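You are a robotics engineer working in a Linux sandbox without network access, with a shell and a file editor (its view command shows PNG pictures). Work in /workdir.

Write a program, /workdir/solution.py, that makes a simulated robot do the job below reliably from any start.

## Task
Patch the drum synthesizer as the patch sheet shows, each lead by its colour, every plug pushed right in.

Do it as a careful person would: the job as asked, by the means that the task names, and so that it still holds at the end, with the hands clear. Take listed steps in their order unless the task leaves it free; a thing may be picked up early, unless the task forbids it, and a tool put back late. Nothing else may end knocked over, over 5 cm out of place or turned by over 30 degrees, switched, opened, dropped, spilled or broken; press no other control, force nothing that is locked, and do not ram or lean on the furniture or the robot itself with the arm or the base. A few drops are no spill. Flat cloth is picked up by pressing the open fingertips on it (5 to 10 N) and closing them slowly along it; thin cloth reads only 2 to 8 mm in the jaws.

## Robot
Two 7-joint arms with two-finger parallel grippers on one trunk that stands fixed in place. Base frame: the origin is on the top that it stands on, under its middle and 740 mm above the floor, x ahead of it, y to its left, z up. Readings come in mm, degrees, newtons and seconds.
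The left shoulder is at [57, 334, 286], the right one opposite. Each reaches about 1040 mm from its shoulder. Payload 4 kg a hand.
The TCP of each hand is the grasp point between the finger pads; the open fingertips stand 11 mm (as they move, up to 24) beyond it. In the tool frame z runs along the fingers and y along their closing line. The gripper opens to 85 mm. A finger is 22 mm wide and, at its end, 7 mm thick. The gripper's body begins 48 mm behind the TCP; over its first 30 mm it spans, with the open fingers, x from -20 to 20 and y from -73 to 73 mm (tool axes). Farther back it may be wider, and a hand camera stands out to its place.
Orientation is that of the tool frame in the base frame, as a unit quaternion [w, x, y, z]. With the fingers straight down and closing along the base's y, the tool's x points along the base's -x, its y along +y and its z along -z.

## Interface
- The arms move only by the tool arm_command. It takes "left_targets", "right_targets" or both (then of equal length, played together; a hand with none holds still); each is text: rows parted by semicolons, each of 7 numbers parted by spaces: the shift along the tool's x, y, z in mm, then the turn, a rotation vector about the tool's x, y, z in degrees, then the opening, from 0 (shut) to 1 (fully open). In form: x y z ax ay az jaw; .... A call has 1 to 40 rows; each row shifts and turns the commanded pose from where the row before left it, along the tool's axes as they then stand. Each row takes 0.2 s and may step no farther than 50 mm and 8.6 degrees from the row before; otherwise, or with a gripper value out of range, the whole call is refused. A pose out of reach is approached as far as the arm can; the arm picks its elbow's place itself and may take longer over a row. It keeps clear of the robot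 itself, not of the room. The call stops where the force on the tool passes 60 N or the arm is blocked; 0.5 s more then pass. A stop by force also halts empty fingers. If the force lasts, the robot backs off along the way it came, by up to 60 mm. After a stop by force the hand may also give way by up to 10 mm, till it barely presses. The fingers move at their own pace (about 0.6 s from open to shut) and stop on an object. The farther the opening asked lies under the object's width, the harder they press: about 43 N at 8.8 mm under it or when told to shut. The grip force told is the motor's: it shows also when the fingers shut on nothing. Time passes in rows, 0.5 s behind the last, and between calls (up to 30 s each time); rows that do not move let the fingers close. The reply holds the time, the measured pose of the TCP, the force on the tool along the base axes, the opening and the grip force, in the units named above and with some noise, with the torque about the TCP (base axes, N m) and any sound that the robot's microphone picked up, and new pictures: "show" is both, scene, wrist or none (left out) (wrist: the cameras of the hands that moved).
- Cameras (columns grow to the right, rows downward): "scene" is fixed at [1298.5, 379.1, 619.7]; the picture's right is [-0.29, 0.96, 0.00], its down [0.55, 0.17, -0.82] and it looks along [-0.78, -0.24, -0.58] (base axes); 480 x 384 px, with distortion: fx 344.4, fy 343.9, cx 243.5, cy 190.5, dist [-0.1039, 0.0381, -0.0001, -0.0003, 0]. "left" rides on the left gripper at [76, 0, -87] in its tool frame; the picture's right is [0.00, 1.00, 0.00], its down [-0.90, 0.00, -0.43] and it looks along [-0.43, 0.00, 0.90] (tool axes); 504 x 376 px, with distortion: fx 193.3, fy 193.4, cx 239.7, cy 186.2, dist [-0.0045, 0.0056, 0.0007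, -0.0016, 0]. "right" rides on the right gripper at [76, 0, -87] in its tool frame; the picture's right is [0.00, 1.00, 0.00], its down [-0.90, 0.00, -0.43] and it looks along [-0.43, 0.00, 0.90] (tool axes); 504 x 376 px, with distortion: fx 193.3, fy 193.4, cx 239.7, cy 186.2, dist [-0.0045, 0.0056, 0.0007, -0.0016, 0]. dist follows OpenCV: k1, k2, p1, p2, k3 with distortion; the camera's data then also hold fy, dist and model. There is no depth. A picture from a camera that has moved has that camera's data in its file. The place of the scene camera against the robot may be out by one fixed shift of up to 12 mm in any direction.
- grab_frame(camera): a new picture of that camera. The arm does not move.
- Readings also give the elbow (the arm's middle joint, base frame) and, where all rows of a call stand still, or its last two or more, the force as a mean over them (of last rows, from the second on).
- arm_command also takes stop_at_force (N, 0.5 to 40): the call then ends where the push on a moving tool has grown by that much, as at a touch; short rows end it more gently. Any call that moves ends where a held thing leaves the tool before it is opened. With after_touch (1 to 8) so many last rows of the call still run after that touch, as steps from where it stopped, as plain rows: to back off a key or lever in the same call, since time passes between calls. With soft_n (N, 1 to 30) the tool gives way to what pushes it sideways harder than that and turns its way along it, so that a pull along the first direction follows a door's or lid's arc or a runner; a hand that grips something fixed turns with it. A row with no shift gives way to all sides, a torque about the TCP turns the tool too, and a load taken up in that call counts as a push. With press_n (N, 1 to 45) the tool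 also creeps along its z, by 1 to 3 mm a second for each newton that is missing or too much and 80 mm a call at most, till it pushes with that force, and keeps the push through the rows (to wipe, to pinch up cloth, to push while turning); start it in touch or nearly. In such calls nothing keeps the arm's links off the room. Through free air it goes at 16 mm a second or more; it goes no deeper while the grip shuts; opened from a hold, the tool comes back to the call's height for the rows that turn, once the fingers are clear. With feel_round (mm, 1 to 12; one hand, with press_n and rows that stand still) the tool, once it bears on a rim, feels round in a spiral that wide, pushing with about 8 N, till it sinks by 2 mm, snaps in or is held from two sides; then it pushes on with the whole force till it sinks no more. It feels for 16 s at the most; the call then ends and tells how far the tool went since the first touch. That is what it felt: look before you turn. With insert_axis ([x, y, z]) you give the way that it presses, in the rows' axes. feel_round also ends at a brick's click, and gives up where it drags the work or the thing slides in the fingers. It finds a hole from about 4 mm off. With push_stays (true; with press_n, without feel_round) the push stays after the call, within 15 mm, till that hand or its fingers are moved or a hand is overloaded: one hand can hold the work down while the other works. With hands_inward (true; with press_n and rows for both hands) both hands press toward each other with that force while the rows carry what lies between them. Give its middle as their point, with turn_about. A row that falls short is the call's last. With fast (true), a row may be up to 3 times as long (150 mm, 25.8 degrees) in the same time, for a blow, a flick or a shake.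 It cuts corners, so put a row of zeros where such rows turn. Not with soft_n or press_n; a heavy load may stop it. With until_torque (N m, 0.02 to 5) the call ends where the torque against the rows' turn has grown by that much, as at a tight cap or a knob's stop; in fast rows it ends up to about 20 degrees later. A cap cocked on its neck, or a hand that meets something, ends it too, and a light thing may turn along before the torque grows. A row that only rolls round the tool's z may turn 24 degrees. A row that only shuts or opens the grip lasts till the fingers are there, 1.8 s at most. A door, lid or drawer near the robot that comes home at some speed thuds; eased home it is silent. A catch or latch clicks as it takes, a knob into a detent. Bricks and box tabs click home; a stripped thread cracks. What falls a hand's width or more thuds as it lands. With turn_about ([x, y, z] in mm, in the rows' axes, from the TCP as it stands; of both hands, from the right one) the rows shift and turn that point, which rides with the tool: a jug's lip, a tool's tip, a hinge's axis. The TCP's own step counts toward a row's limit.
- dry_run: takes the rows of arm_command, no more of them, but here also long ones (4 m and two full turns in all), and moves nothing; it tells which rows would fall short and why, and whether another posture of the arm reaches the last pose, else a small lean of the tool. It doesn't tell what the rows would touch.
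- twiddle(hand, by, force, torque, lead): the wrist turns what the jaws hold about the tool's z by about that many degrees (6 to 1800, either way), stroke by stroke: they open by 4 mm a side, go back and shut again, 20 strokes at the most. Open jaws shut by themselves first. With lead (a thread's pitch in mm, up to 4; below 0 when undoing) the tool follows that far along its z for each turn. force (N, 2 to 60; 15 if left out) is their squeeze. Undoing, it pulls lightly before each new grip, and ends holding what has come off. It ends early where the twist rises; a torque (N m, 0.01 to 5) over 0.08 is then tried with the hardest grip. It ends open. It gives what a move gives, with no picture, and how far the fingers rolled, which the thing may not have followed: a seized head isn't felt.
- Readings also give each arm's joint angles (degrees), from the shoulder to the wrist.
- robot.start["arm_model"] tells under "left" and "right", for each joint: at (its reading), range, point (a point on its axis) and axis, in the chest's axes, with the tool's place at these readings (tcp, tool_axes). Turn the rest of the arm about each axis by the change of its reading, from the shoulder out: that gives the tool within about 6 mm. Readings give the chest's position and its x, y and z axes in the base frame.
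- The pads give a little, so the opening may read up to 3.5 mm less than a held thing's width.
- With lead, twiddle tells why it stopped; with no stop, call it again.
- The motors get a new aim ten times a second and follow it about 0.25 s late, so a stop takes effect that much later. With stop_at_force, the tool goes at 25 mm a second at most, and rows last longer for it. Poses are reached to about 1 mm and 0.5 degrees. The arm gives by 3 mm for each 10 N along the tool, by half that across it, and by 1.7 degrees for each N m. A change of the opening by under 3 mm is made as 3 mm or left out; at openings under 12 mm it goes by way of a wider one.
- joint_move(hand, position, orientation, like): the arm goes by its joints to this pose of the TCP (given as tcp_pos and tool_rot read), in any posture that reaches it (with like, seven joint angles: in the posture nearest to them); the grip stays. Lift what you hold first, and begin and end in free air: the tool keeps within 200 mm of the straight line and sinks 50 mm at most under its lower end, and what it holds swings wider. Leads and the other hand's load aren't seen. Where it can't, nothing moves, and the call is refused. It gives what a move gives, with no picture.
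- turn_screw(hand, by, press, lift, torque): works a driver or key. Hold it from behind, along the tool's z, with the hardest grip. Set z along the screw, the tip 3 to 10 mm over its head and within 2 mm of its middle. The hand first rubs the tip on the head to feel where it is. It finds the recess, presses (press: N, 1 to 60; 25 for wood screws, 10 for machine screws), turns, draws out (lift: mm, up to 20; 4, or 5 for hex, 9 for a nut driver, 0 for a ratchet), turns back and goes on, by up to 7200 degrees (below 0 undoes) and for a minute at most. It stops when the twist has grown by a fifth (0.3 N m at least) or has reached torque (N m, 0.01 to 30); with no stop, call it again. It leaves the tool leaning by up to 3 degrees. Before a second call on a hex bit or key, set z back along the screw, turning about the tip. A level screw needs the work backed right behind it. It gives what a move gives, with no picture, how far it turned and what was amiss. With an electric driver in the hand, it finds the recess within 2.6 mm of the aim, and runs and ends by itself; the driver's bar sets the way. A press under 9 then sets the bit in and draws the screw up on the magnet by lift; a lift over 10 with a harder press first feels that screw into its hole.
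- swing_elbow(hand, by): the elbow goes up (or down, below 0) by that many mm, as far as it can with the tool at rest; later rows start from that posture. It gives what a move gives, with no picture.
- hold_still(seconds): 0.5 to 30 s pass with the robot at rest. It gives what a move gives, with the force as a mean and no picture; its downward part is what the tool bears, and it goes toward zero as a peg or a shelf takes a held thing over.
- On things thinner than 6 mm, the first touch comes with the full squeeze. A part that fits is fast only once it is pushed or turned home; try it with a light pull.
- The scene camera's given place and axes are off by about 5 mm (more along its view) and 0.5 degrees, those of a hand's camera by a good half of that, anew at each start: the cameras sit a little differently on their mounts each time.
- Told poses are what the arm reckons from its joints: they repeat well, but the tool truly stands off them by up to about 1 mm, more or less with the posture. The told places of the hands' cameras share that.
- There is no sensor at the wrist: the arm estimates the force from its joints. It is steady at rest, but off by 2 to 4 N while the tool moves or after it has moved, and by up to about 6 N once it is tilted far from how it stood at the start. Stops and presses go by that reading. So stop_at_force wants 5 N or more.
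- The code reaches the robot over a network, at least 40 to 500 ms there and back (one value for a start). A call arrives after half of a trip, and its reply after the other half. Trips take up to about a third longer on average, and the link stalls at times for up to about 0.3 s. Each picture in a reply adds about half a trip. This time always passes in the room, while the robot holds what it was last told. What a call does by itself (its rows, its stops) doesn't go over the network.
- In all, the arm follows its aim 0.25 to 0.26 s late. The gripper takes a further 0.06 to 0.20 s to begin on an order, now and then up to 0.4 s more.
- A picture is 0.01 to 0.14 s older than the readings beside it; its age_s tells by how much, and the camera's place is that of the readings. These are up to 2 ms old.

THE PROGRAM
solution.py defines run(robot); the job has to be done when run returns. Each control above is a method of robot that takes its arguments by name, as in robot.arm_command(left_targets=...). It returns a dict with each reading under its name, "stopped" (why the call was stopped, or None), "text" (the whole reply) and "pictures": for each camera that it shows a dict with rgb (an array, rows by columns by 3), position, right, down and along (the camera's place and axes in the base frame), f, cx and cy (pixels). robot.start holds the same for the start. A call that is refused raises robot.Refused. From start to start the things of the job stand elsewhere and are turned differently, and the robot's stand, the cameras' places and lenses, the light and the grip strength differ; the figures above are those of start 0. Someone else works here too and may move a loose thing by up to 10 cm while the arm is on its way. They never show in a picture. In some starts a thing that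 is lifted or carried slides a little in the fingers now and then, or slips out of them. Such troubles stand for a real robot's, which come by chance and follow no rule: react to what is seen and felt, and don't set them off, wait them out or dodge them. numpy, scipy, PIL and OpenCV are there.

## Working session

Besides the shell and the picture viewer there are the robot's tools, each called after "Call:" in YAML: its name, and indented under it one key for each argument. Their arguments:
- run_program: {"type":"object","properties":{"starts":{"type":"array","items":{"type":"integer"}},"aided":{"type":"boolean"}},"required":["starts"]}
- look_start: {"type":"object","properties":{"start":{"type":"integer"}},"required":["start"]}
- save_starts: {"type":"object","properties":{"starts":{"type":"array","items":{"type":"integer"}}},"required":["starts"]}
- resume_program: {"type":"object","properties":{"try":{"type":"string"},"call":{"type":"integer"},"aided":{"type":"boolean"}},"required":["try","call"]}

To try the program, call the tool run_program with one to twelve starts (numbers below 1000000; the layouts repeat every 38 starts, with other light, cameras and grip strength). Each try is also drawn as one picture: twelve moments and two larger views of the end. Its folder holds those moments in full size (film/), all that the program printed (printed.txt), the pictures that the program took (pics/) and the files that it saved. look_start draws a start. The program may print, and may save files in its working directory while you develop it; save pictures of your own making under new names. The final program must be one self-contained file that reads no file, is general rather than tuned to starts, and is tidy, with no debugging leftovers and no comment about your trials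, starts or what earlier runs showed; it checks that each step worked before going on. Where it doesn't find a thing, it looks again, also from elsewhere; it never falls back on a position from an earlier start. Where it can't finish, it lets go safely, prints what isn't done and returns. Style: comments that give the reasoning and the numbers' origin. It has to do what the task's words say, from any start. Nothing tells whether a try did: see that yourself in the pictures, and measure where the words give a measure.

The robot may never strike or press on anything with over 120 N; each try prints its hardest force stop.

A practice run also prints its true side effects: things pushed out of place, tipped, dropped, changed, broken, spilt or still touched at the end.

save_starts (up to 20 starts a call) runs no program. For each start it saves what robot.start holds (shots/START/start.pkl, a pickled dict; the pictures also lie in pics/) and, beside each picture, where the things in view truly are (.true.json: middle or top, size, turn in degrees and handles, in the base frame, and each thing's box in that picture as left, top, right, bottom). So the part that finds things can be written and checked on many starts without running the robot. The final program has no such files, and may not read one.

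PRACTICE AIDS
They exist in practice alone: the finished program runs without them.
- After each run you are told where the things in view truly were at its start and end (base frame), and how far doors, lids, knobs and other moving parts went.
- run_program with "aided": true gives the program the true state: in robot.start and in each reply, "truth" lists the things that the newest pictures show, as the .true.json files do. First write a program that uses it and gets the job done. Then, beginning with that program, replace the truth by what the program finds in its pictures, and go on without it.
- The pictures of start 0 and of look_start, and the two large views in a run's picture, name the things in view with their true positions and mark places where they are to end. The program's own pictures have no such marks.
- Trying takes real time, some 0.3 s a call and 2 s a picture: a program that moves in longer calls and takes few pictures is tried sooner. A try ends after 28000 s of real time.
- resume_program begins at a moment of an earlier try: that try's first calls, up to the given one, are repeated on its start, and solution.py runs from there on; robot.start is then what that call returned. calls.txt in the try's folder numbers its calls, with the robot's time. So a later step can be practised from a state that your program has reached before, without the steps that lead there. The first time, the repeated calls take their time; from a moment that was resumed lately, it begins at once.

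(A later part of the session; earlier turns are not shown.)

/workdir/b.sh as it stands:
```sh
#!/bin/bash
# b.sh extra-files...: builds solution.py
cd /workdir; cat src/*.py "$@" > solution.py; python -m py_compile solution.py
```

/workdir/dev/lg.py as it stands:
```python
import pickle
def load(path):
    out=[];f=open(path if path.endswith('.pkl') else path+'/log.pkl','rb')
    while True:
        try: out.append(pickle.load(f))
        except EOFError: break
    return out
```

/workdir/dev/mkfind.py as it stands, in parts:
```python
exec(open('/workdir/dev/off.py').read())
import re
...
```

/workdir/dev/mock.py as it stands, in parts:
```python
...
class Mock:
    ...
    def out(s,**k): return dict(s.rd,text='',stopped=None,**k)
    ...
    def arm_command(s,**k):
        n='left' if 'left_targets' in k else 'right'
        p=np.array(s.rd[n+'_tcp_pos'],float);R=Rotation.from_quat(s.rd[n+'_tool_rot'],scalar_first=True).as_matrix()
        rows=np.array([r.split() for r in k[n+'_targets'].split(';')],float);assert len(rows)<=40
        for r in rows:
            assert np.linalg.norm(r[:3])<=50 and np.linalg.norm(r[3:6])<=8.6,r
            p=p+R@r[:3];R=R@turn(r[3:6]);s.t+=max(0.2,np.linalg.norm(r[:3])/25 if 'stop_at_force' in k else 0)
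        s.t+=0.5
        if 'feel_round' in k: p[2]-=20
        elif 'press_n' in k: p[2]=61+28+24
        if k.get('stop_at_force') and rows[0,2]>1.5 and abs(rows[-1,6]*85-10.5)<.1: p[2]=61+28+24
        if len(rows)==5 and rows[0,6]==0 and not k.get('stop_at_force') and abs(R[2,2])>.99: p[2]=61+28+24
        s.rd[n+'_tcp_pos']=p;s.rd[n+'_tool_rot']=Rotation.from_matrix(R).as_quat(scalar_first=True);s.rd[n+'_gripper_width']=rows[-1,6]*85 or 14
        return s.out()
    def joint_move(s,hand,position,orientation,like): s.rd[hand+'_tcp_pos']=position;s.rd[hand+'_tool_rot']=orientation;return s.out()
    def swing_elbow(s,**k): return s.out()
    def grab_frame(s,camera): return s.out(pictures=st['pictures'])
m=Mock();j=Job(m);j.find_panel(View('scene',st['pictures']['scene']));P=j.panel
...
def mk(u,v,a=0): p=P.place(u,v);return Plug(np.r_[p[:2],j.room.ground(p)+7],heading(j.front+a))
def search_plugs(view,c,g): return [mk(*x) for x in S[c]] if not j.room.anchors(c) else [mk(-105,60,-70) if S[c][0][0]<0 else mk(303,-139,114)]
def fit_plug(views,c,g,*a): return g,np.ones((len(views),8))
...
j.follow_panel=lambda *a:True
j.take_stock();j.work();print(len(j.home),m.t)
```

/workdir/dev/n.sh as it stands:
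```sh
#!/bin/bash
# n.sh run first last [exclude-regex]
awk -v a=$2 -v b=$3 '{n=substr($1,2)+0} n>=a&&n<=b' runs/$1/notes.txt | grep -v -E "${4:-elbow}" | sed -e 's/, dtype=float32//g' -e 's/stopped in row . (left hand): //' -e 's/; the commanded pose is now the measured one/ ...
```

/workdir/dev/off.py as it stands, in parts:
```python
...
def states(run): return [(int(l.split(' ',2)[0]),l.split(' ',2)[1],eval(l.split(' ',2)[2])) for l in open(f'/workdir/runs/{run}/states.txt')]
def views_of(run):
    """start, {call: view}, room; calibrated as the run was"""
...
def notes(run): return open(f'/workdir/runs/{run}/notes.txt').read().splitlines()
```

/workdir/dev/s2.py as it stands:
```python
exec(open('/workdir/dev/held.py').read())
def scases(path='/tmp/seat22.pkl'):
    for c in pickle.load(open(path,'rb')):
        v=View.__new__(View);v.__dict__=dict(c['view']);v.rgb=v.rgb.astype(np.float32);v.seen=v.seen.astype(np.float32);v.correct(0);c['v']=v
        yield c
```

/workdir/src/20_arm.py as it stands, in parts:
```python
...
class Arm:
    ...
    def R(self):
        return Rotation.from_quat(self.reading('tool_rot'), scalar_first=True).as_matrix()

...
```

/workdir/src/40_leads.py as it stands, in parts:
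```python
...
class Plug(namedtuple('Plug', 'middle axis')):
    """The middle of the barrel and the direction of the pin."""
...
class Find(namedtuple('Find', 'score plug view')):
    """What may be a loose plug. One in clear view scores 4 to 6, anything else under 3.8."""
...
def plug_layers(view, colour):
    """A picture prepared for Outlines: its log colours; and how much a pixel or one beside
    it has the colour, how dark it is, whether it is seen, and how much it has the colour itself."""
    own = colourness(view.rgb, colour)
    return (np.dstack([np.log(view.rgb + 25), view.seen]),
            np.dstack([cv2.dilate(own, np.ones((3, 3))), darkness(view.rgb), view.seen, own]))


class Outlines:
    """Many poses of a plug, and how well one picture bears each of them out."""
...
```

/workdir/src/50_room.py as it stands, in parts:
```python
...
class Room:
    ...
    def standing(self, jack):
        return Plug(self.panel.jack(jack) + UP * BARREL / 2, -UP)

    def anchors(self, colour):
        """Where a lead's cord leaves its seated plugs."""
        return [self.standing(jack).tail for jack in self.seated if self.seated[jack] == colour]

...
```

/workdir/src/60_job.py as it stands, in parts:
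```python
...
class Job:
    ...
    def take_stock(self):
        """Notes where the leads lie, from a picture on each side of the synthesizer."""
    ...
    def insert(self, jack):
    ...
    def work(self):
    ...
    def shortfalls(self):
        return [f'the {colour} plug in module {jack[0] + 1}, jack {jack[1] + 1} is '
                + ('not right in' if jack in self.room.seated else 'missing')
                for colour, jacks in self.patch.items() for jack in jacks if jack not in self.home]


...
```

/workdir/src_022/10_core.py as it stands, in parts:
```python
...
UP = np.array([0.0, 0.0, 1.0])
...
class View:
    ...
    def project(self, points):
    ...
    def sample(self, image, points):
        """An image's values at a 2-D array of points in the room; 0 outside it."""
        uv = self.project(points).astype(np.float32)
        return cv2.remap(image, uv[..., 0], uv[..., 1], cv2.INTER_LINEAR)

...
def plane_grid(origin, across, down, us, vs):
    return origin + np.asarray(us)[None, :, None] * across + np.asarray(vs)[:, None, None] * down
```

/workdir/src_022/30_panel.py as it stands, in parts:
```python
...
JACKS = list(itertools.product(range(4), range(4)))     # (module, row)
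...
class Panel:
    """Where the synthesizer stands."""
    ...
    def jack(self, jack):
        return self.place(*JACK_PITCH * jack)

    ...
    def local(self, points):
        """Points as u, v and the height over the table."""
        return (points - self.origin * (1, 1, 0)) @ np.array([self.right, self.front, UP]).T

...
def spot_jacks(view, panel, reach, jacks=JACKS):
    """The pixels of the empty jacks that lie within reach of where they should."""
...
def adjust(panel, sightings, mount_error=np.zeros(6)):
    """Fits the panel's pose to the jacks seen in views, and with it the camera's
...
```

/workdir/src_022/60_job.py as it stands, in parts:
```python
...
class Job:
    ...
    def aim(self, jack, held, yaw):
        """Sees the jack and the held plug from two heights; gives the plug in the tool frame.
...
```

```bash
cd /workdir; python - <<'E'
s=open('dev/mock.py').read()
s=s.replace("    def swing_elbow(","    def hold_still(s,**k): return s.out()\n    def swing_elbow(")
s=s.replace("def search_plugs(view,c,g): return [mk(*x) for x in S[c]] if not j.room.anchors(c) else [mk(-105,60,-70) if S[c][0][0]<0 else mk(303,-139,114)]","def search_plugs(view,c,g,lo=0): return [Find(5,p,view) for p in ([mk(*x) for x in S[c]] if not j.room.anchors(c) else [mk(-105,60,-70) if S[c][0][0]<0 else mk(303,-139,114)])]")
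s=s.replace("        return s.out()\n    def joint_move","        s.rd[n+'_joint angles']=[20,0,0,0,0,0,0]\n        return dict(s.out(),stopped='it sank' if 'feel_round' in k else None)\n    def joint_move")
s=s.replace("j.take_stock();j.work();print(len(j.home),m.t)","j.take_stock();j.work();print(len(j.home),m.t,j.shortfalls())")
open('dev/mock.py','w').write(s)
E
timeout 550 python dev/mock.py > /tmp/mock.txt 2>&1; wc -l /tmp/mock.txt; grep -v -E "elbow|held|carry|seen|plan|take|grip" /tmp/mock.txt | cut -c1-150 | (head -12; echo ...; tail -12)
cat > /tmp/s3.py <<'E'
exec(open('/workdir/dev/s2.py').read())
import collections
rises=np.arange(-3,9.1,.5);G=collections.defaultdict(list)
for c in scases():
    if c['h'] is None or c['el']>55: continue
    plugs=Plug(c['place']+UP*14+np.outer(rises,UP),np.tile(-UP,(len(rises),1)))
    G[c['run'],c['jack'],c['h']>2].append(Outlines(c['v'],plug_layers(c['v'],c['colour']),plugs).standing())
rg=np.random.default_rng(0);R={True:[],False:[]}
for k,S in G.items():
    if len(S)>=4:
        for _ in range(20): R[k[2]].append(rises[np.sum([S[i] for i in rg.choice(len(S),4,replace=False)],0).argmax()])
for k in R: print(k,len(R[k]),np.percentile(R[k],[1,10,50,90,99]))
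E
python /tmp/s3.py
```

```text
319 /tmp/mock.txt
stock {'red': [[269.0, -134.0], [287.0, -191.0]], 'blue': [[-87.0,
  entry (1, 2) -27.0 [ -0.  -0. -17.] [ 0. -0. -0.] [0. 0. 0.]
  touch -0.49945651917067835 5 10.54 [0. 0. 0.]
  press -0.49945651917067835 14.0 [0. 0.] [0. 0. 0.] 
  touch -0.49945651917067835 5 10.54 [0. 0. 0.]
  lay [-230.   30.   18.] -102.23150092123018 25
  lay [-230.   30.   18.] -102.23150092123018 25
  lay [-230.   30.   18.] -102.23150092123018 25
  lay [-230.   30.   18.] -102.23150092123018 25
  lay [-230.   30.   18.] -102.23150092123018 25
  entry (2, 1) -31.999999999999993 [ -0.  -0. -17.] [ 0.  0. -0.] [0. 0. 0.]
  touch -0.49945651917067835 5 10.54 [0. 0. 0.]
...
True 140 [0.5 1.5 4.  5.  6. ]
False 1380 [-2.5 -1.   0.5  1.5  2.5]
```

```bash
cd /workdir; tail -12 /tmp/mock.txt | cut -c1-250; grep -c TROUBLE /tmp/mock.txt; awk '{print $1,$2}' runs/022_start4/states.txt | tr '\n' ' '; echo; grep -c . runs/022_start4/calls.txt; tail -5 runs/022_start4/notes.txt | cut -c1-200
```

```text
  touch -0.49945651917067835 5 10.54 [0. 0. 0.]
inspect {(1, 2): (-3.0, 0.0, 0.0), (2, 1): (-3.0, 0.0, 0.0), (1, 1): {}
  touch -0.49945651917067835 5 10.54 [0. 0. 0.]
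  press -0.49945651917067835 14.0 [-0. -0.] [0. 0. 0.] 
  touch -0.49945651917067835 5 10.54 [0. 0. 0.]
inspect {(1, 2): (-3.0, 0.0, 0.0), (2, 1): (-3.0, 0.0, 0.0), (1, 1): {}
  touch -0.49945651917067835 5 10.54 [0. 0. 0.]
  press -0.49945651917067835 14.0 [0. 0.] [0. 0. 0.] 
  touch -0.49945651917067835 5 10.54 [0. 0. 0.]
  unfold from [635.3 130.3 400. ] [20.  0.  0.  0.  0.  0.  0.]
  unfolded [570.  105.7 400. ] [20.  0.  0.  0.  0.  0.  0.]
8 2689.678654991423 ['the blue plug in module 3, jack 1 is missing', 'the yellow plug in module 4, jack 1 is missing', 'the green plug in module 4, jack 2 is missing', 'the purple plug in module 4, jack 4 is missing']
0
23 blue 61 blue 99 green 141 green 186 yellow 225 yellow 268 purple 337 purple 386 purple 450 red 491 red 515 red 555 white 598 white 
666
#644 1254s   stop (left hand): the force on the tool changed by as much [520.6  80.  124.1] 51.44 0.10 [ 0.3 -0.6 -2. ] to [519.9  80.1 106.5]
#646 1257s   press 10.60 7.50 8.40 8.10 [1.7 0.7] [-12.4   5.8  44.3] 
#647 1259s   boost -1.70 8.10 [-4.7  3.1 30.5] heard: snap None
#648 1260s   eased -1.70 8.10 [ 0.8 -0.5 14. ]
12 seated 12 home
```

```bash
cd /workdir; tail -4 runs/022_start4/calls.txt | cut -c1-150; python - <<'E'
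l=open('/workdir/runs/022_start4/states.txt').read().splitlines()[-1]
d=eval(l.split(' ',2)[2]);d['seated'][(0,1)]='white';d['home']={k:-1.0 for k in d['seated']};d['lying']={}
open('/tmp/state.py','w').write('_STATE=%r\n'%d)
print(d['seated'])
E
./b.sh dev/rec.py /tmp/state.py
```

```text
663 1286.8 s dry_run
664 1290.8 s arm_command
665 1294.1 s arm_command
666 1294.2 s grab_frame
{(1, 2): 'blue', (2, 0): 'blue', (2, 1): 'green', (3, 1): 'green', (1, 1): 'yellow', (3, 0): 'yellow', (2, 2): 'purple', (3, 3): 'purple', (1, 0): 'red', (0, 0): 'red', (2, 3): 'white', (0, 1): 'white'}
```

Call:
resume_program:
  try: "022_start4"
  call: 666
  aided: true

```text
start 4: the program ran to its end; ended at 2086 s after 368 calls; force stops 3, the hardest at 62 N; side effects: none; picture: runs/023_start4/film.png
truly, at the start (base frame, mm): synth lead middle [591.0, 542.0, 5.0]; synth lead plug middle [622.0, 389.0, 7.0], turned 17.0 degrees; synth lead plug middle [649.0, 449.0, 8.0], turned 18.0 degrees; synth lead middle [412.0, 37.0, 14.0]; synth lead plug middle [508.0, -85.0, 18.0], turned 45.0 degrees; synth lead plug middle [503.0, -25.0, 18.0], turned 44.0 degrees; synth lead middle [305.0, -68.0, 14.0]; synth lead plug middle [401.0, -190.0, 18.0], turned 45.0 degrees; synth lead plug middle [396.0, -130.0, 18.0], turned 44.0 degrees; synth lead middle [359.0, -15.0, 14.0]; synth lead plug middle [454.0, -137.0, 18.0], turned 45.0 degrees; synth lead plug middle [449.0, -78.0, 18.0], turned 44.0 degrees; synth lead middle [637.0, 468.0, 3.0]; synth lead plug middle [773.0, 393.0, 7.0], turned 67.0 degrees; synth lead plug middle [745.0, 445.0, 7.0], turned 67.0 degrees; synth lead middle [251.0, -120.0, 14.0]
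truly, at the end (base frame, mm): synth lead middle [463.0, 171.0, 88.0]; synth lead plug middle [530.0, 153.0, 65.0], turned 170.0 degrees; synth lead plug middle [490.0, 114.0, 65.0], turned 65.0 degrees; synth lead middle [646.0, 155.0, 77.0]; synth lead plug middle [570.0, 192.0, 65.0], turned -84.0 degrees; synth lead plug middle [594.0, 87.0, 65.0], turned -74.0 degrees; synth lead middle [549.0, 208.0, 89.0]; synth lead plug middle [610.0, 231.0, 65.0], turned -89.0 degrees; synth lead plug middle [562.0, 120.0, 65.0], turned -39.0 degrees; synth lead middle [599.0, 222.0, 85.0]; synth lead plug middle [642.0, 198.0, 65.0], turned -123.0 degrees; synth lead plug middle [602.0, 159.0, 65.0], turned -42.0 degrees; synth lead middle [565.0, 116.0, 98.0]; synth lead plug middle [666.0, 93.0, 65.0], turned 177.0 degrees; synth lead plug middle [522.0, 81.0, 65.0], turned 115.0 degrees; synth lead middle [704.0, 72.0, 88.0]
0 troubles; Every lead is patched. ; real 1506 cpu 9
```

```bash
cd /workdir; dev/n.sh 023_start4 0 2000 "elbow|stop" 420 | head -70
```

```text
#0 0s === inspect
#5 1308s follow 4 False [0.8 0.2] -0.15 0.09
#10 1317s follow 4 False [ 1. -0.4] 0.12 0.06
#21 1336s follow 2 False [1.6 1.2] -0.25 0.09
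#21 1336s inspect {(1, 2): (0.5, 0.0, 3.1), (2, 0): (0.5, 0.0, 1.8), (2, 1): (-2.5, 0.0, 2.3), (3, 1): (4.0, 0.31, 3.1), (1, 1): (0.0, 0.0, 3.4), (3, 0): (-3.0, 0.0, 1.5), (2, 2): (0.0, 0.0, 3.2), (3, 3): (3.0, 0.18, 3.4), (1, 0): (0.5, 0.0, 3.6), (0, 0): (1.0, 0.0, 3.7), (2, 3): (-0.5, 0.0, 3.8), (0, 1): (0.5, 0.0, 3.9)} {}
#35 1364s touch 2.60 5 10.90 [ 1.6 -3.1 -0.8]
#37 1367s press 0.80 8.10 [ 1.7 -0.5] [-10.8 -3.3 45. ] 
#45 1389s touch 2.30 5 10.90 [-1.3 -1.3 -0.7]
#51 1399s comb -1 1.60 True [ 5.9 0.1 -1.1]
#56 1406s touch 5.50 5 11.20 [ 1.2 2.1 -0.5]
#58 1409s press 0.80 7.30 [ 2.6 -0.6] [-9. 0.5 40.4] 
#66 1431s touch 5.20 5 11.20 [ 0.5 -2.1 0.6]
#72 1441s comb 1 1.50 True [-1.7 -0.1 -1.4]
#77 1449s touch 1.40 5 10.40 [-1.1 1.2 -1.8]
#79 1452s press -0.80 8.10 [ 1.6 -0.5] [-12.9 2.7 43.3] 
#87 1475s touch -0.80 5 10.90 [ 1.1 0. -0.2]
#106 1506s touch 1.80 5 10.90 [-0.5 0.3 -1.1]
#108 1514s press 0.30 8.10 [ 1.8 -1.7] [-18.1 2.6 43.2] 
#116 1536s touch 1.60 5 10.90 [-1.1 -2. 0.2]
#123 1548s comb -1 1.50 True [ 1.5 -5. -0.5]
#128 1555s touch 1.60 5 11.20 [-1.2 -2.5 -1.4]
#130 1558s press -2.10 8.10 [ 0.9 -1. ] [-14.8 2.6 41.6] heard: snap
#138 1581s touch -2.50 5 11.20 [-0.3 -2.6 3.5]
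#143 1593s === inspect
#165 1608s follow 4 False [1.3 0.4] -0.00 0.06
#172 1633s follow 2 False [1. 2.7] -0.36 0.08
#178 1652s follow 2 False [2.4 2.9] -0.61 0.11
#178 1652s inspect {(1, 2): (0.5, 0.0, 2.8), (2, 0): (-0.5, 0.0, 2.1), (2, 1): (1.5, 0.0, 2.0), (3, 1): (3.0, 0.36, 2.9), (1, 1): (0.0, 0.0, 3.3), (3, 0): (-0.5, 0.0, 2.1), (2, 2): (0.0, 0.0, 2.7), (3, 3): (0.0, 0.0, 3.5), (1, 0): (0.5, 0.0, 3.5), (0, 0): (0.5, 0.0, 3.7), (2, 3): (0.0, 0.0, 3.7), (0, 1): (0.5, 0.0, 4.0)} {}
#182 1661s unfold from [631.3 305.7 326. ] [150.7 -59.9 136. 32.6 -9.8 110.5 102.1]
#183 1669s unfolded [567.6 105.8 399.9] [ 13.8 24.3 -10.9 60.8 -1.4 81.6 23.2]
#191 1686s touch 1.90 5 10.90 [-2. -1.2 0.4]
#193 1690s press 1.30 8.10 [-0. 1.9] [-19.5 4.9 45.1] 
#201 1712s touch 2.00 5 10.40 [ 0.8 -4. -1.3]
#208 1723s comb -1 5.30 True [2.9 1. 0.1]
#213 1730s touch 1.60 5 10.40 [-1.8 -2.6 -1.3]
#215 1733s press 0.90 8.10 [-0.2 1.2] [-18.2 3. 44.2] 
#223 1755s touch 1.30 5 10.40 [-1.5 -3.2 0.3]
#230 1766s comb 1 3.60 True [ 0.1 -2.6 -2.2]
#235 1774s touch 1.30 5 10.40 [-1.6 -2.8 0.9]
#237 1777s press 0.90 8.10 [0.1 1.3] [-20.9 3.1 45.2] 
#245 1799s touch 1.20 5 10.40 [ 0.6 -0.6 0.4]
#254 1818s comb 1 4.60 True [-3.9 2.6 2. ]
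#259 1825s touch 1.90 5 11.70 [ 1.1 -2.6 -1.4]
#261 1828s press 0.00 8.10 [ 0.3 -2.4] [-17. -0.4 42.3] 
#269 1851s touch 2.00 5 10.90 [-0.5 -3.4 -0.3]
#276 1862s comb -1 7.20 True [ 4. -4.2 -1.5]
#281 1869s touch 3.30 5 11.70 [ 0.1 -3.1 1.1]
#283 1873s press 0.70 8.10 [ 1.6 -3.7] [-14.6 -2.2 43.6] 
#291 1895s touch 2.30 5 10.90 [ 0. -3.1 -0.8]
#298 1910s comb -1 4.40 True [ 1.3 0. -2.5]
#303 1918s touch 6.00 5 14.00 [ 0.1 -0.5 -2.2]
#305 1921s press 2.30 7.50 [2.7 3.2] [-13.3 6.7 42.4] 
#313 1943s touch 3.20 5 10.90 [-0.8 -3.2 1.4]
#320 1954s comb 1 2.10 True [-3.3 -4.4 1.9]
#325 1961s touch 2.70 5 10.90 [-0.1 -2.5 -0.5]
#327 1965s press -1.90 8.10 [0.3 1.5] [-16.4 5.2 44.4] 
#335 1987s touch -1.60 5 10.90 [-0.1 -2. 0.6]
#339 1998s === inspect
#345 2015s follow 4 False [1.7 1.9] -0.35 0.10
#350 2024s follow 4 False [1.3 1.4] -0.03 0.06
#357 2050s follow 2 False [1.8 4.3] -0.87 0.08
#363 2069s follow 2 False [1.7 3.6] -0.34 0.08
#363 2069s inspect {(1, 2): (0.5, 0.0, 3.9), (2, 0): (-1.0, 0.0, 2.6), (2, 1): (-2.0, 0.0, 3.0), (3, 1): (-0.5, 0.0, 3.6), (1, 1): (0.0, 0.0, 4.1), (3, 0): (-3.0, 0.0, 3.1), (2, 2): (0.0, 0.0, 3.8), (3, 3): (0.0, 0.0, 4.6), (1, 0): (0.5, 0.0, 4.6), (0, 0): (0.5, 0.0, 4.5), (2, 3): (0.0, 0.0, 5.1), (0, 1): (0.0, 0.0, 5.4)} {}
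#367 2078s unfold from [635.9 305. 325.3] [151.4 -61.6 132. 29.5 -6. 112. 100.8]
#368 2086s unfolded [568. 105.1 400.3] [15.6 24.1 -8.2 60.9 -2.3 81.5 23.6]
Every lead is patched.
```

View /workdir/runs/023_start4/film.png

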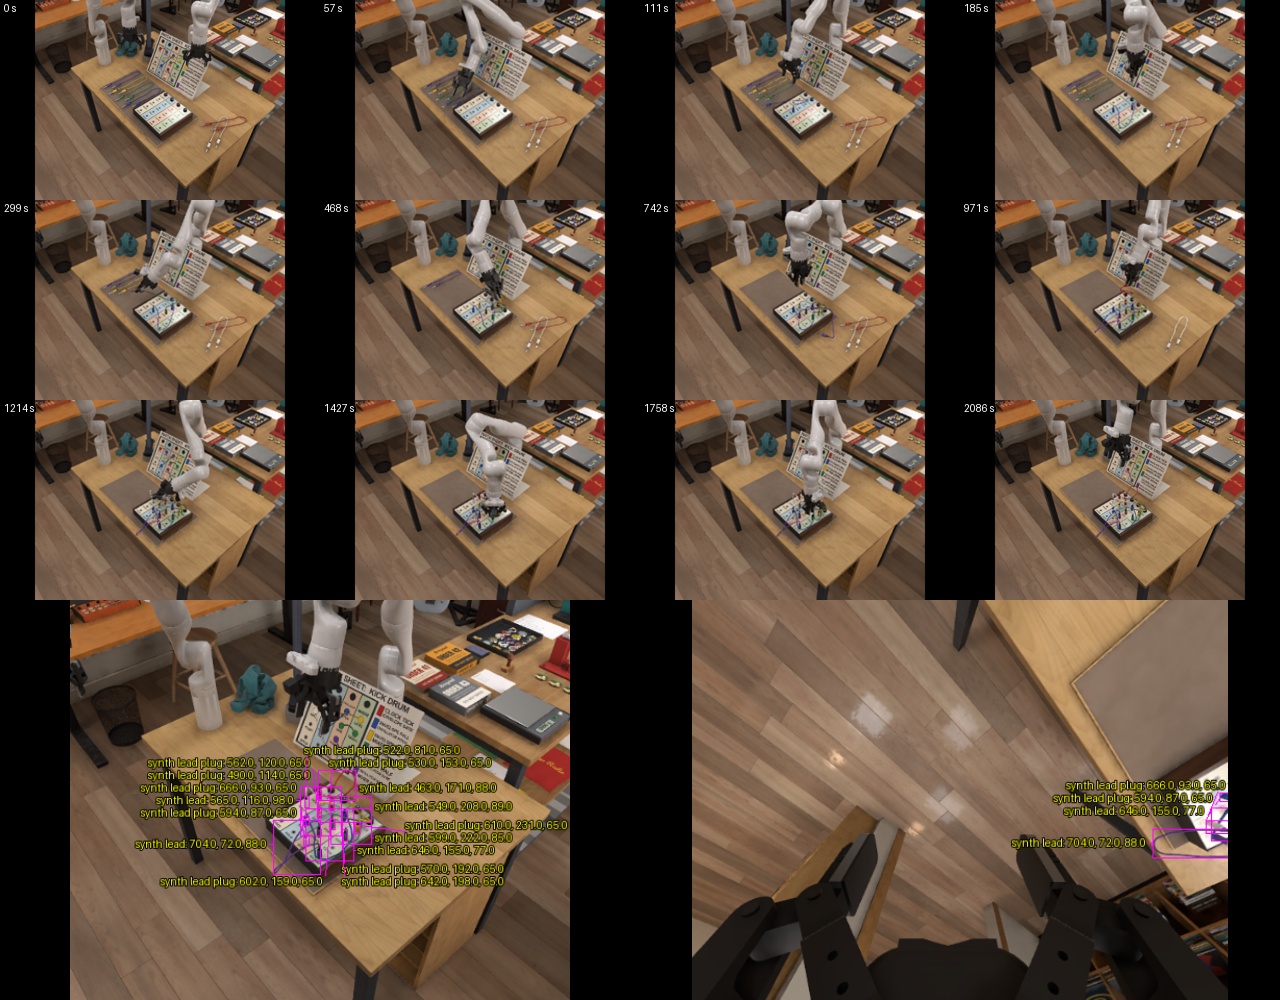

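```bash
cd /workdir; cat > /tmp/ins.py <<'E'
exec(open('/workdir/dev/off.py').read())
from PIL import Image
run=sys.argv[1];J=eval(sys.argv[2]);calls=eval(sys.argv[3]) if len(sys.argv)>3 else None
st,B,room=views_of(run);P=room.panel;tiles=[]
for n,v in B.items():
    if calls and n not in calls: continue
    H={}
    for t in v.truth or []:
        if 'plug' in t['name']:
            u,w,z=P.local(np.array(t['centre']));j=(round(u/56),round(w/46))
            if z>65.5: H[j]=z
    uv=v.project(P.jack(J)+UP*10);print(n,H,uv)
    M=np.array([[5,0,160-5*uv[0]],[0,5,160-5*uv[1]]],float)
    im=cv2.warpAffine(np.clip(v.rgb,0,255).astype(np.uint8),M,(320,320),flags=cv2.INTER_CUBIC);cv2.putText(im,str(n),(4,16),0,.5,(255,255,0));tiles.append(im)
while len(tiles)%5: tiles.append(tiles[0]*0)
Image.fromarray(np.vstack([np.hstack(tiles[i:i+5]) for i in range(0,len(tiles),5)])).save('/tmp/ins.png')
E
cp /tmp/ins.py dev/ins.py; python dev/ins.py 023_start4 "(3,1)"
```

```text
5 {(3, 1): np.float64(69.0)} [267.5  54.5]
10 {(3, 1): np.float64(69.0)} [225.9  50.9]
21 {(3, 1): np.float64(69.0)} [197.3 147. ]
165 {(3, 1): np.float64(69.0)} [ 63.4 102. ]
172 {(3, 1): np.float64(69.0)} [169.8 113.9]
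178 {(3, 1): np.float64(69.0)} [200.  148.3]
345 {} [264.3  55.2]
350 {} [224.4  51.6]
357 {} [170.4 116.2]
363 {} [202.8 148.5]
```

View /tmp/ins.png

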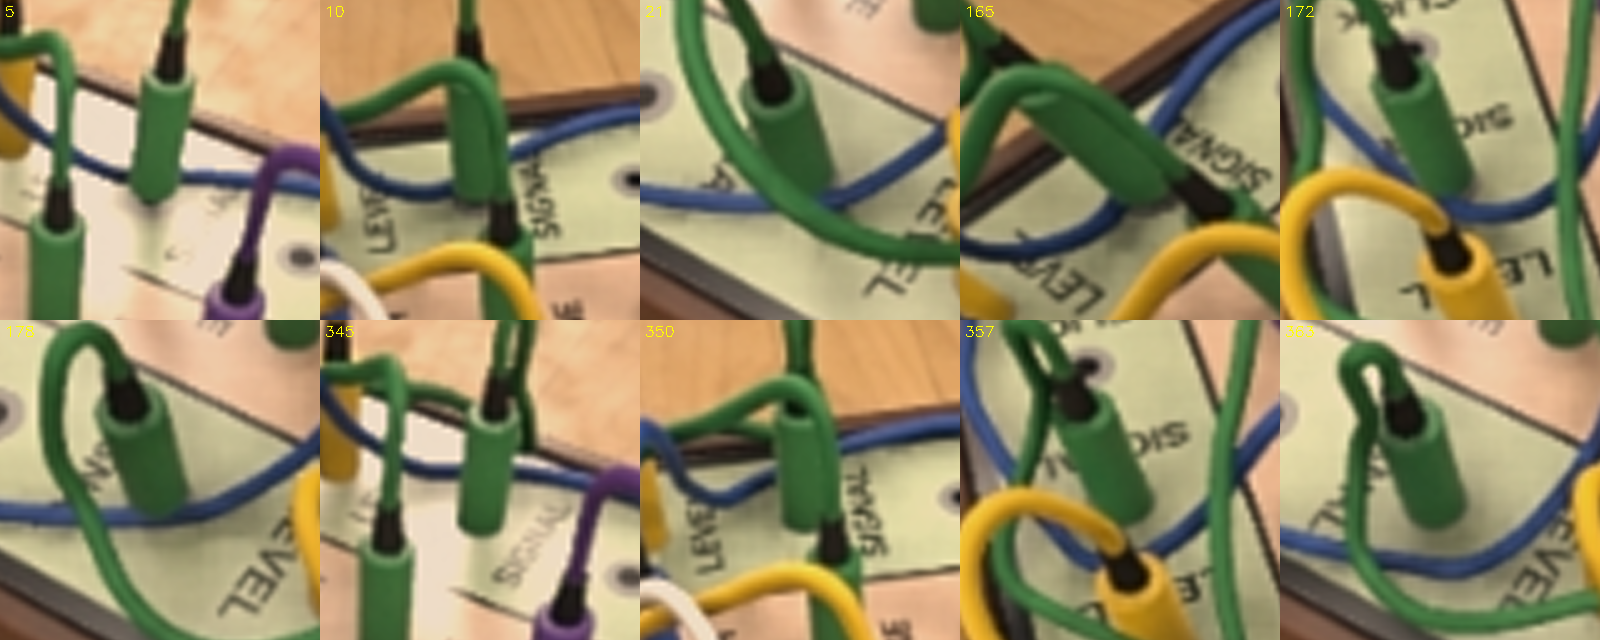

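```bash
cd /workdir; cat > dev/mkaim.py <<'E'
exec(open('/workdir/dev/off.py').read())
import re
out=[]
for run in sys.argv[2:]:
    st,B,room=views_of(run);S=states(run);N=notes(run);P=room.panel
    last=[v for v in B.values()][-3:];H={}
    for v in last:
        for t in v.truth or []:
            if 'plug' in t['name']:
                u,w,z=P.local(np.array(t['centre']));j=(round(u/56),round(w/46))
                if 62<z<85 and t.get('tilt',0)<12: H[j]=z-65
    ev=[(int(l.split()[0][1:]),l) for l in N if l.startswith('#')]
    for i,(n,l) in enumerate(ev):
        if l.split()[2]!='entry': continue
        nxt=[x.split()[2] for _,x in ev[i+1:] if x.split()[2] not in('stop','elbow')][:1]
        if nxt not in(['press'],['touch']): continue
        j=eval(re.search(r'\(\d, \d\)',l).group());d=[s for s in S if s[0]<=n][-1][2];Pn=Panel(*d['panel'])
        end=min([s[0] for s in S if s[0]>n]+[10**9]);rest=[x for m,x in ev if n<m<=end]
        vs=[B[m] for m in B if m<n][-2:];tiles=[]
        for v in vs:
            js=spot_jacks(v,Pn,4,[k for k in JACKS if k not in d['seated']])
            Q=adjust(Pn,[(v,js)])[0] if len(js)>=2 else Pn
            s=np.arange(-30,30.1,.5);g=plane_grid(Q.jack(j)+UP*2.5,Q.right,Q.front,s,s)
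            tiles.append((v.sample(v.rgb,g).astype(np.float16),v.sample(v.seen,g)>.5,j in js,Q.local(v.position)-Q.local(Q.jack(j))))
        eased=[float(x.split()[3]) for x in rest if x.split()[2]=='eased']
        out.append(dict(run=run,call=n,jack=j,h=H.get(j),eased=eased,combs=sum(x.split()[2]=='comb' for x in rest),tiles=tiles,seated=d['seated']))
pickle.dump(out,open(sys.argv[1],'wb'));print(len(out))
E
python dev/mkaim.py /tmp/aim22.pkl $(ls runs | grep 022_); python - <<'E'
import pickle,numpy as np,cv2
from PIL import Image
D=pickle.load(open('/tmp/aim22.pkl','rb'))
X=[c for c in D if c['jack'] in((3,1),(3,3)) or (c['h'] or 0)>1 or c['combs']]
X.sort(key=lambda c:c['jack'])
T=[]
for c in X:
    im=np.vstack([cv2.resize(np.clip(t[0].astype(np.float32)*(0.4+0.6*t[1][...,None]),0,255).astype(np.uint8),(150,150),interpolation=cv2.INTER_CUBIC) for t in c['tiles']])
    im=np.vstack([np.zeros((30,150,3),np.uint8),im])
    cv2.putText(im,f"{c['run'][9:]} {c['jack']} h={c['h']}",(2,12),0,.42,(255,255,0));cv2.putText(im,f"{c['eased'][:3]} c{c['combs']}",(2,26),0,.42,(255,255,0))
    for y in (105,255): cv2.circle(im,(75,y),24,(0,255,255),1)
    T.append(im)
while len(T)%10: T.append(T[0]*0)
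Image.fromarray(np.vstack([np.hstack(T[i:i+10]) for i in range(0,len(T),10)])).save('/tmp/aim.png')
E
```

```text
118
```

View /tmp/aim.png

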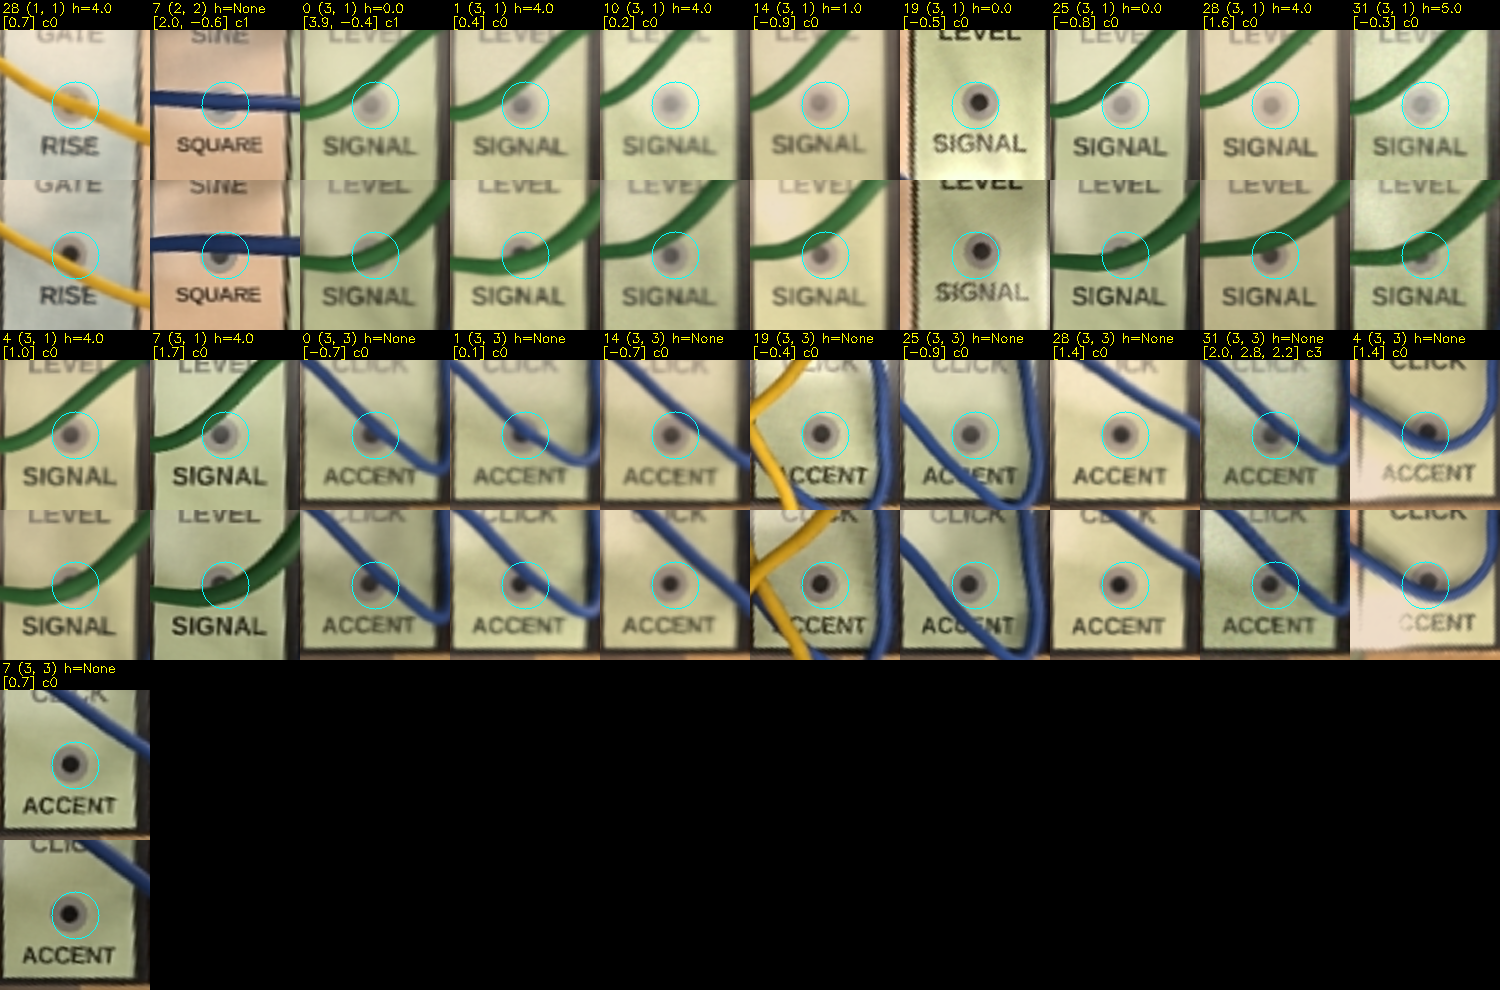

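```bash
cd /workdir; cat > /tmp/cr.py <<'E'
exec(open('/workdir/dev/off.py').read())
import re
for run in sys.argv[1:]:
    L=load('/workdir/runs/'+run);P=Panel(*states(run)[0][2]['panel']);N=notes(run);T={};j=None
    for l in N:
        if l.startswith('#') and l.split()[2]=='entry': j=eval(re.search(r'\(\d, \d\)',l).group())
        if l.startswith('#') and l.split()[2]=='eased': T[j]=(float(l.split()[1][:-1]),float(l.split()[3]))
    H={}
    for n,k,r in L:
        if n=='dry_run' or 'truth' not in r or 'time' not in r: continue
        for t in r['truth'] or []:
            if 'plug' in t['name']:
                u,w,z=P.local(np.array(t['centre']));j=(round(u/56),round(w/46))
                if j in T and r['time']>T[j][0] and 62<z<85 and t.get('tilt',0)<12 and n=='grab_frame': H.setdefault(j,[]).append((round(r['time']-T[j][0]),int(z-65)))
    for j,h in H.items():
        if max(z for _,z in h)>0:
            ch=[h[0]]+[b for a,b in zip(h,h[1:]) if a[1]!=b[1]]
            print(run,j,T[j][1],ch,h[-1])
E
python /tmp/cr.py $(ls runs | grep -E "^(022|021|018)_")
```

```text
(no output)
```

```bash
cd /workdir; cat dev/lg.py; grep -m2 eased runs/022_start4/notes.txt; sed -i 's/for t in r\[.truth.\] or \[\]:/for t in r["truth"] or []:/; s/ or .time. not in r: continue/: continue\n        tm=r.get("time",tm if "tm" in dir() else 0)/; s/r\[.time.\]/tm/g' /tmp/cr.py; python - <<'E'
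import sys;sys.path.insert(0,'/workdir/dev')
from lg import load
L=load('/workdir/runs/022_start4')
for n,k,r in L[180:200]: print(n,sorted(x for x in r if not x.startswith(('left','right'))))
E
```

```text
import pickle
def load(path):
    out=[];f=open(path if path.endswith('.pkl') else path+'/log.pkl','rb')
    while True:
        try: out.append(pickle.load(f))
        except EOFError: break
    return out
#57 99s   eased -1.40 8.10 [-1.4 -1.6 23.3]
#95 172s   eased -2.00 8.10 [-0.9 -1.7 19.8]
arm_command ['chest axes', 'chest position', 'pictures', 'stopped', 'text', 'time', 'truth']
arm_command ['chest axes', 'chest position', 'heard', 'pictures', 'stopped', 'stopped in row 4 (left hand)', 'stops so far', 'text', 'time', 'truth']
arm_command ['chest axes', 'chest position', 'pictures', 'stopped', 'stops so far', 'text', 'time', 'truth']
arm_command ['chest axes', 'chest position', 'pictures', 'stopped', 'stops so far', 'text', 'time', 'truth']
arm_command ['chest axes', 'chest position', 'pictures', 'stopped', 'stops so far', 'text', 'time', 'truth']
dry_run ['every row is in reach', 'pictures', 'stopped', 'text', 'truth']
arm_command ['chest axes', 'chest position', 'pictures', 'stopped', 'stops so far', 'text', 'time', 'truth']
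dry_run ['every row is in reach', 'pictures', 'stopped', 'text', 'truth']
arm_command ['chest axes', 'chest position', 'pictures', 'stopped', 'stops so far', 'text', 'time', 'truth']
grab_frame ['pictures', 'stopped', 'taken', 'text', 'truth']
dry_run ['every row is in reach', 'pictures', 'stopped', 'text', 'truth']
arm_command ['chest axes', 'chest position', 'pictures', 'stopped', 'stops so far', 'text', 'time', 'truth']
grab_frame ['pictures', 'stopped', 'taken', 'text', 'truth']
dry_run ['every row is in reach', 'pictures', 'stopped', 'text', 'truth']
dry_run ['every row is in reach', 'pictures', 'stopped', 'text', 'truth']
arm_command ['chest axes', 'chest position', 'pictures', 'stopped', 'stops so far', 'text', 'time', 'truth']
arm_command ['chest axes', 'chest position', 'pictures', 'stopped', 'stops so far', 'text', 'time', 'truth']
grab_frame ['pictures', 'stopped', 'taken', 'text', 'truth']
arm_command ['chest axes', 'chest position', 'pictures', 'stopped', 'stops so far', 'text', 'time', 'truth']
arm_command ['chest axes', 'chest position', 'pictures', 'stopped', 'stops so far', 'text', 'time', 'truth']
```

```bash
cd /workdir; python /tmp/cr.py $(ls runs | grep -E "^(022)_")
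```

```text
022_start1 (3, 1) 0.4 [(18, 2), (90, 3), (134, 4)] (777, 4)
022_start10 (3, 1) 0.2 [(17, 4)] (1828, 4)
022_start14 (3, 1) -0.9 [(17, 1)] (1175, 1)
022_start28 (3, 1) 1.6 [(17, 4)] (1169, 4)
022_start28 (1, 1) 0.7 [(16, 1), (61, 2), (101, 3), (130, 4)] (1103, 4)
022_start31 (3, 1) -0.3 [(20, 5)] (1675, 5)
022_start4 (3, 1) 1.0 [(16, 3), (199, 4)] (955, 4)
022_start7 (3, 1) 1.7 [(16, 4)] (999, 4)
```

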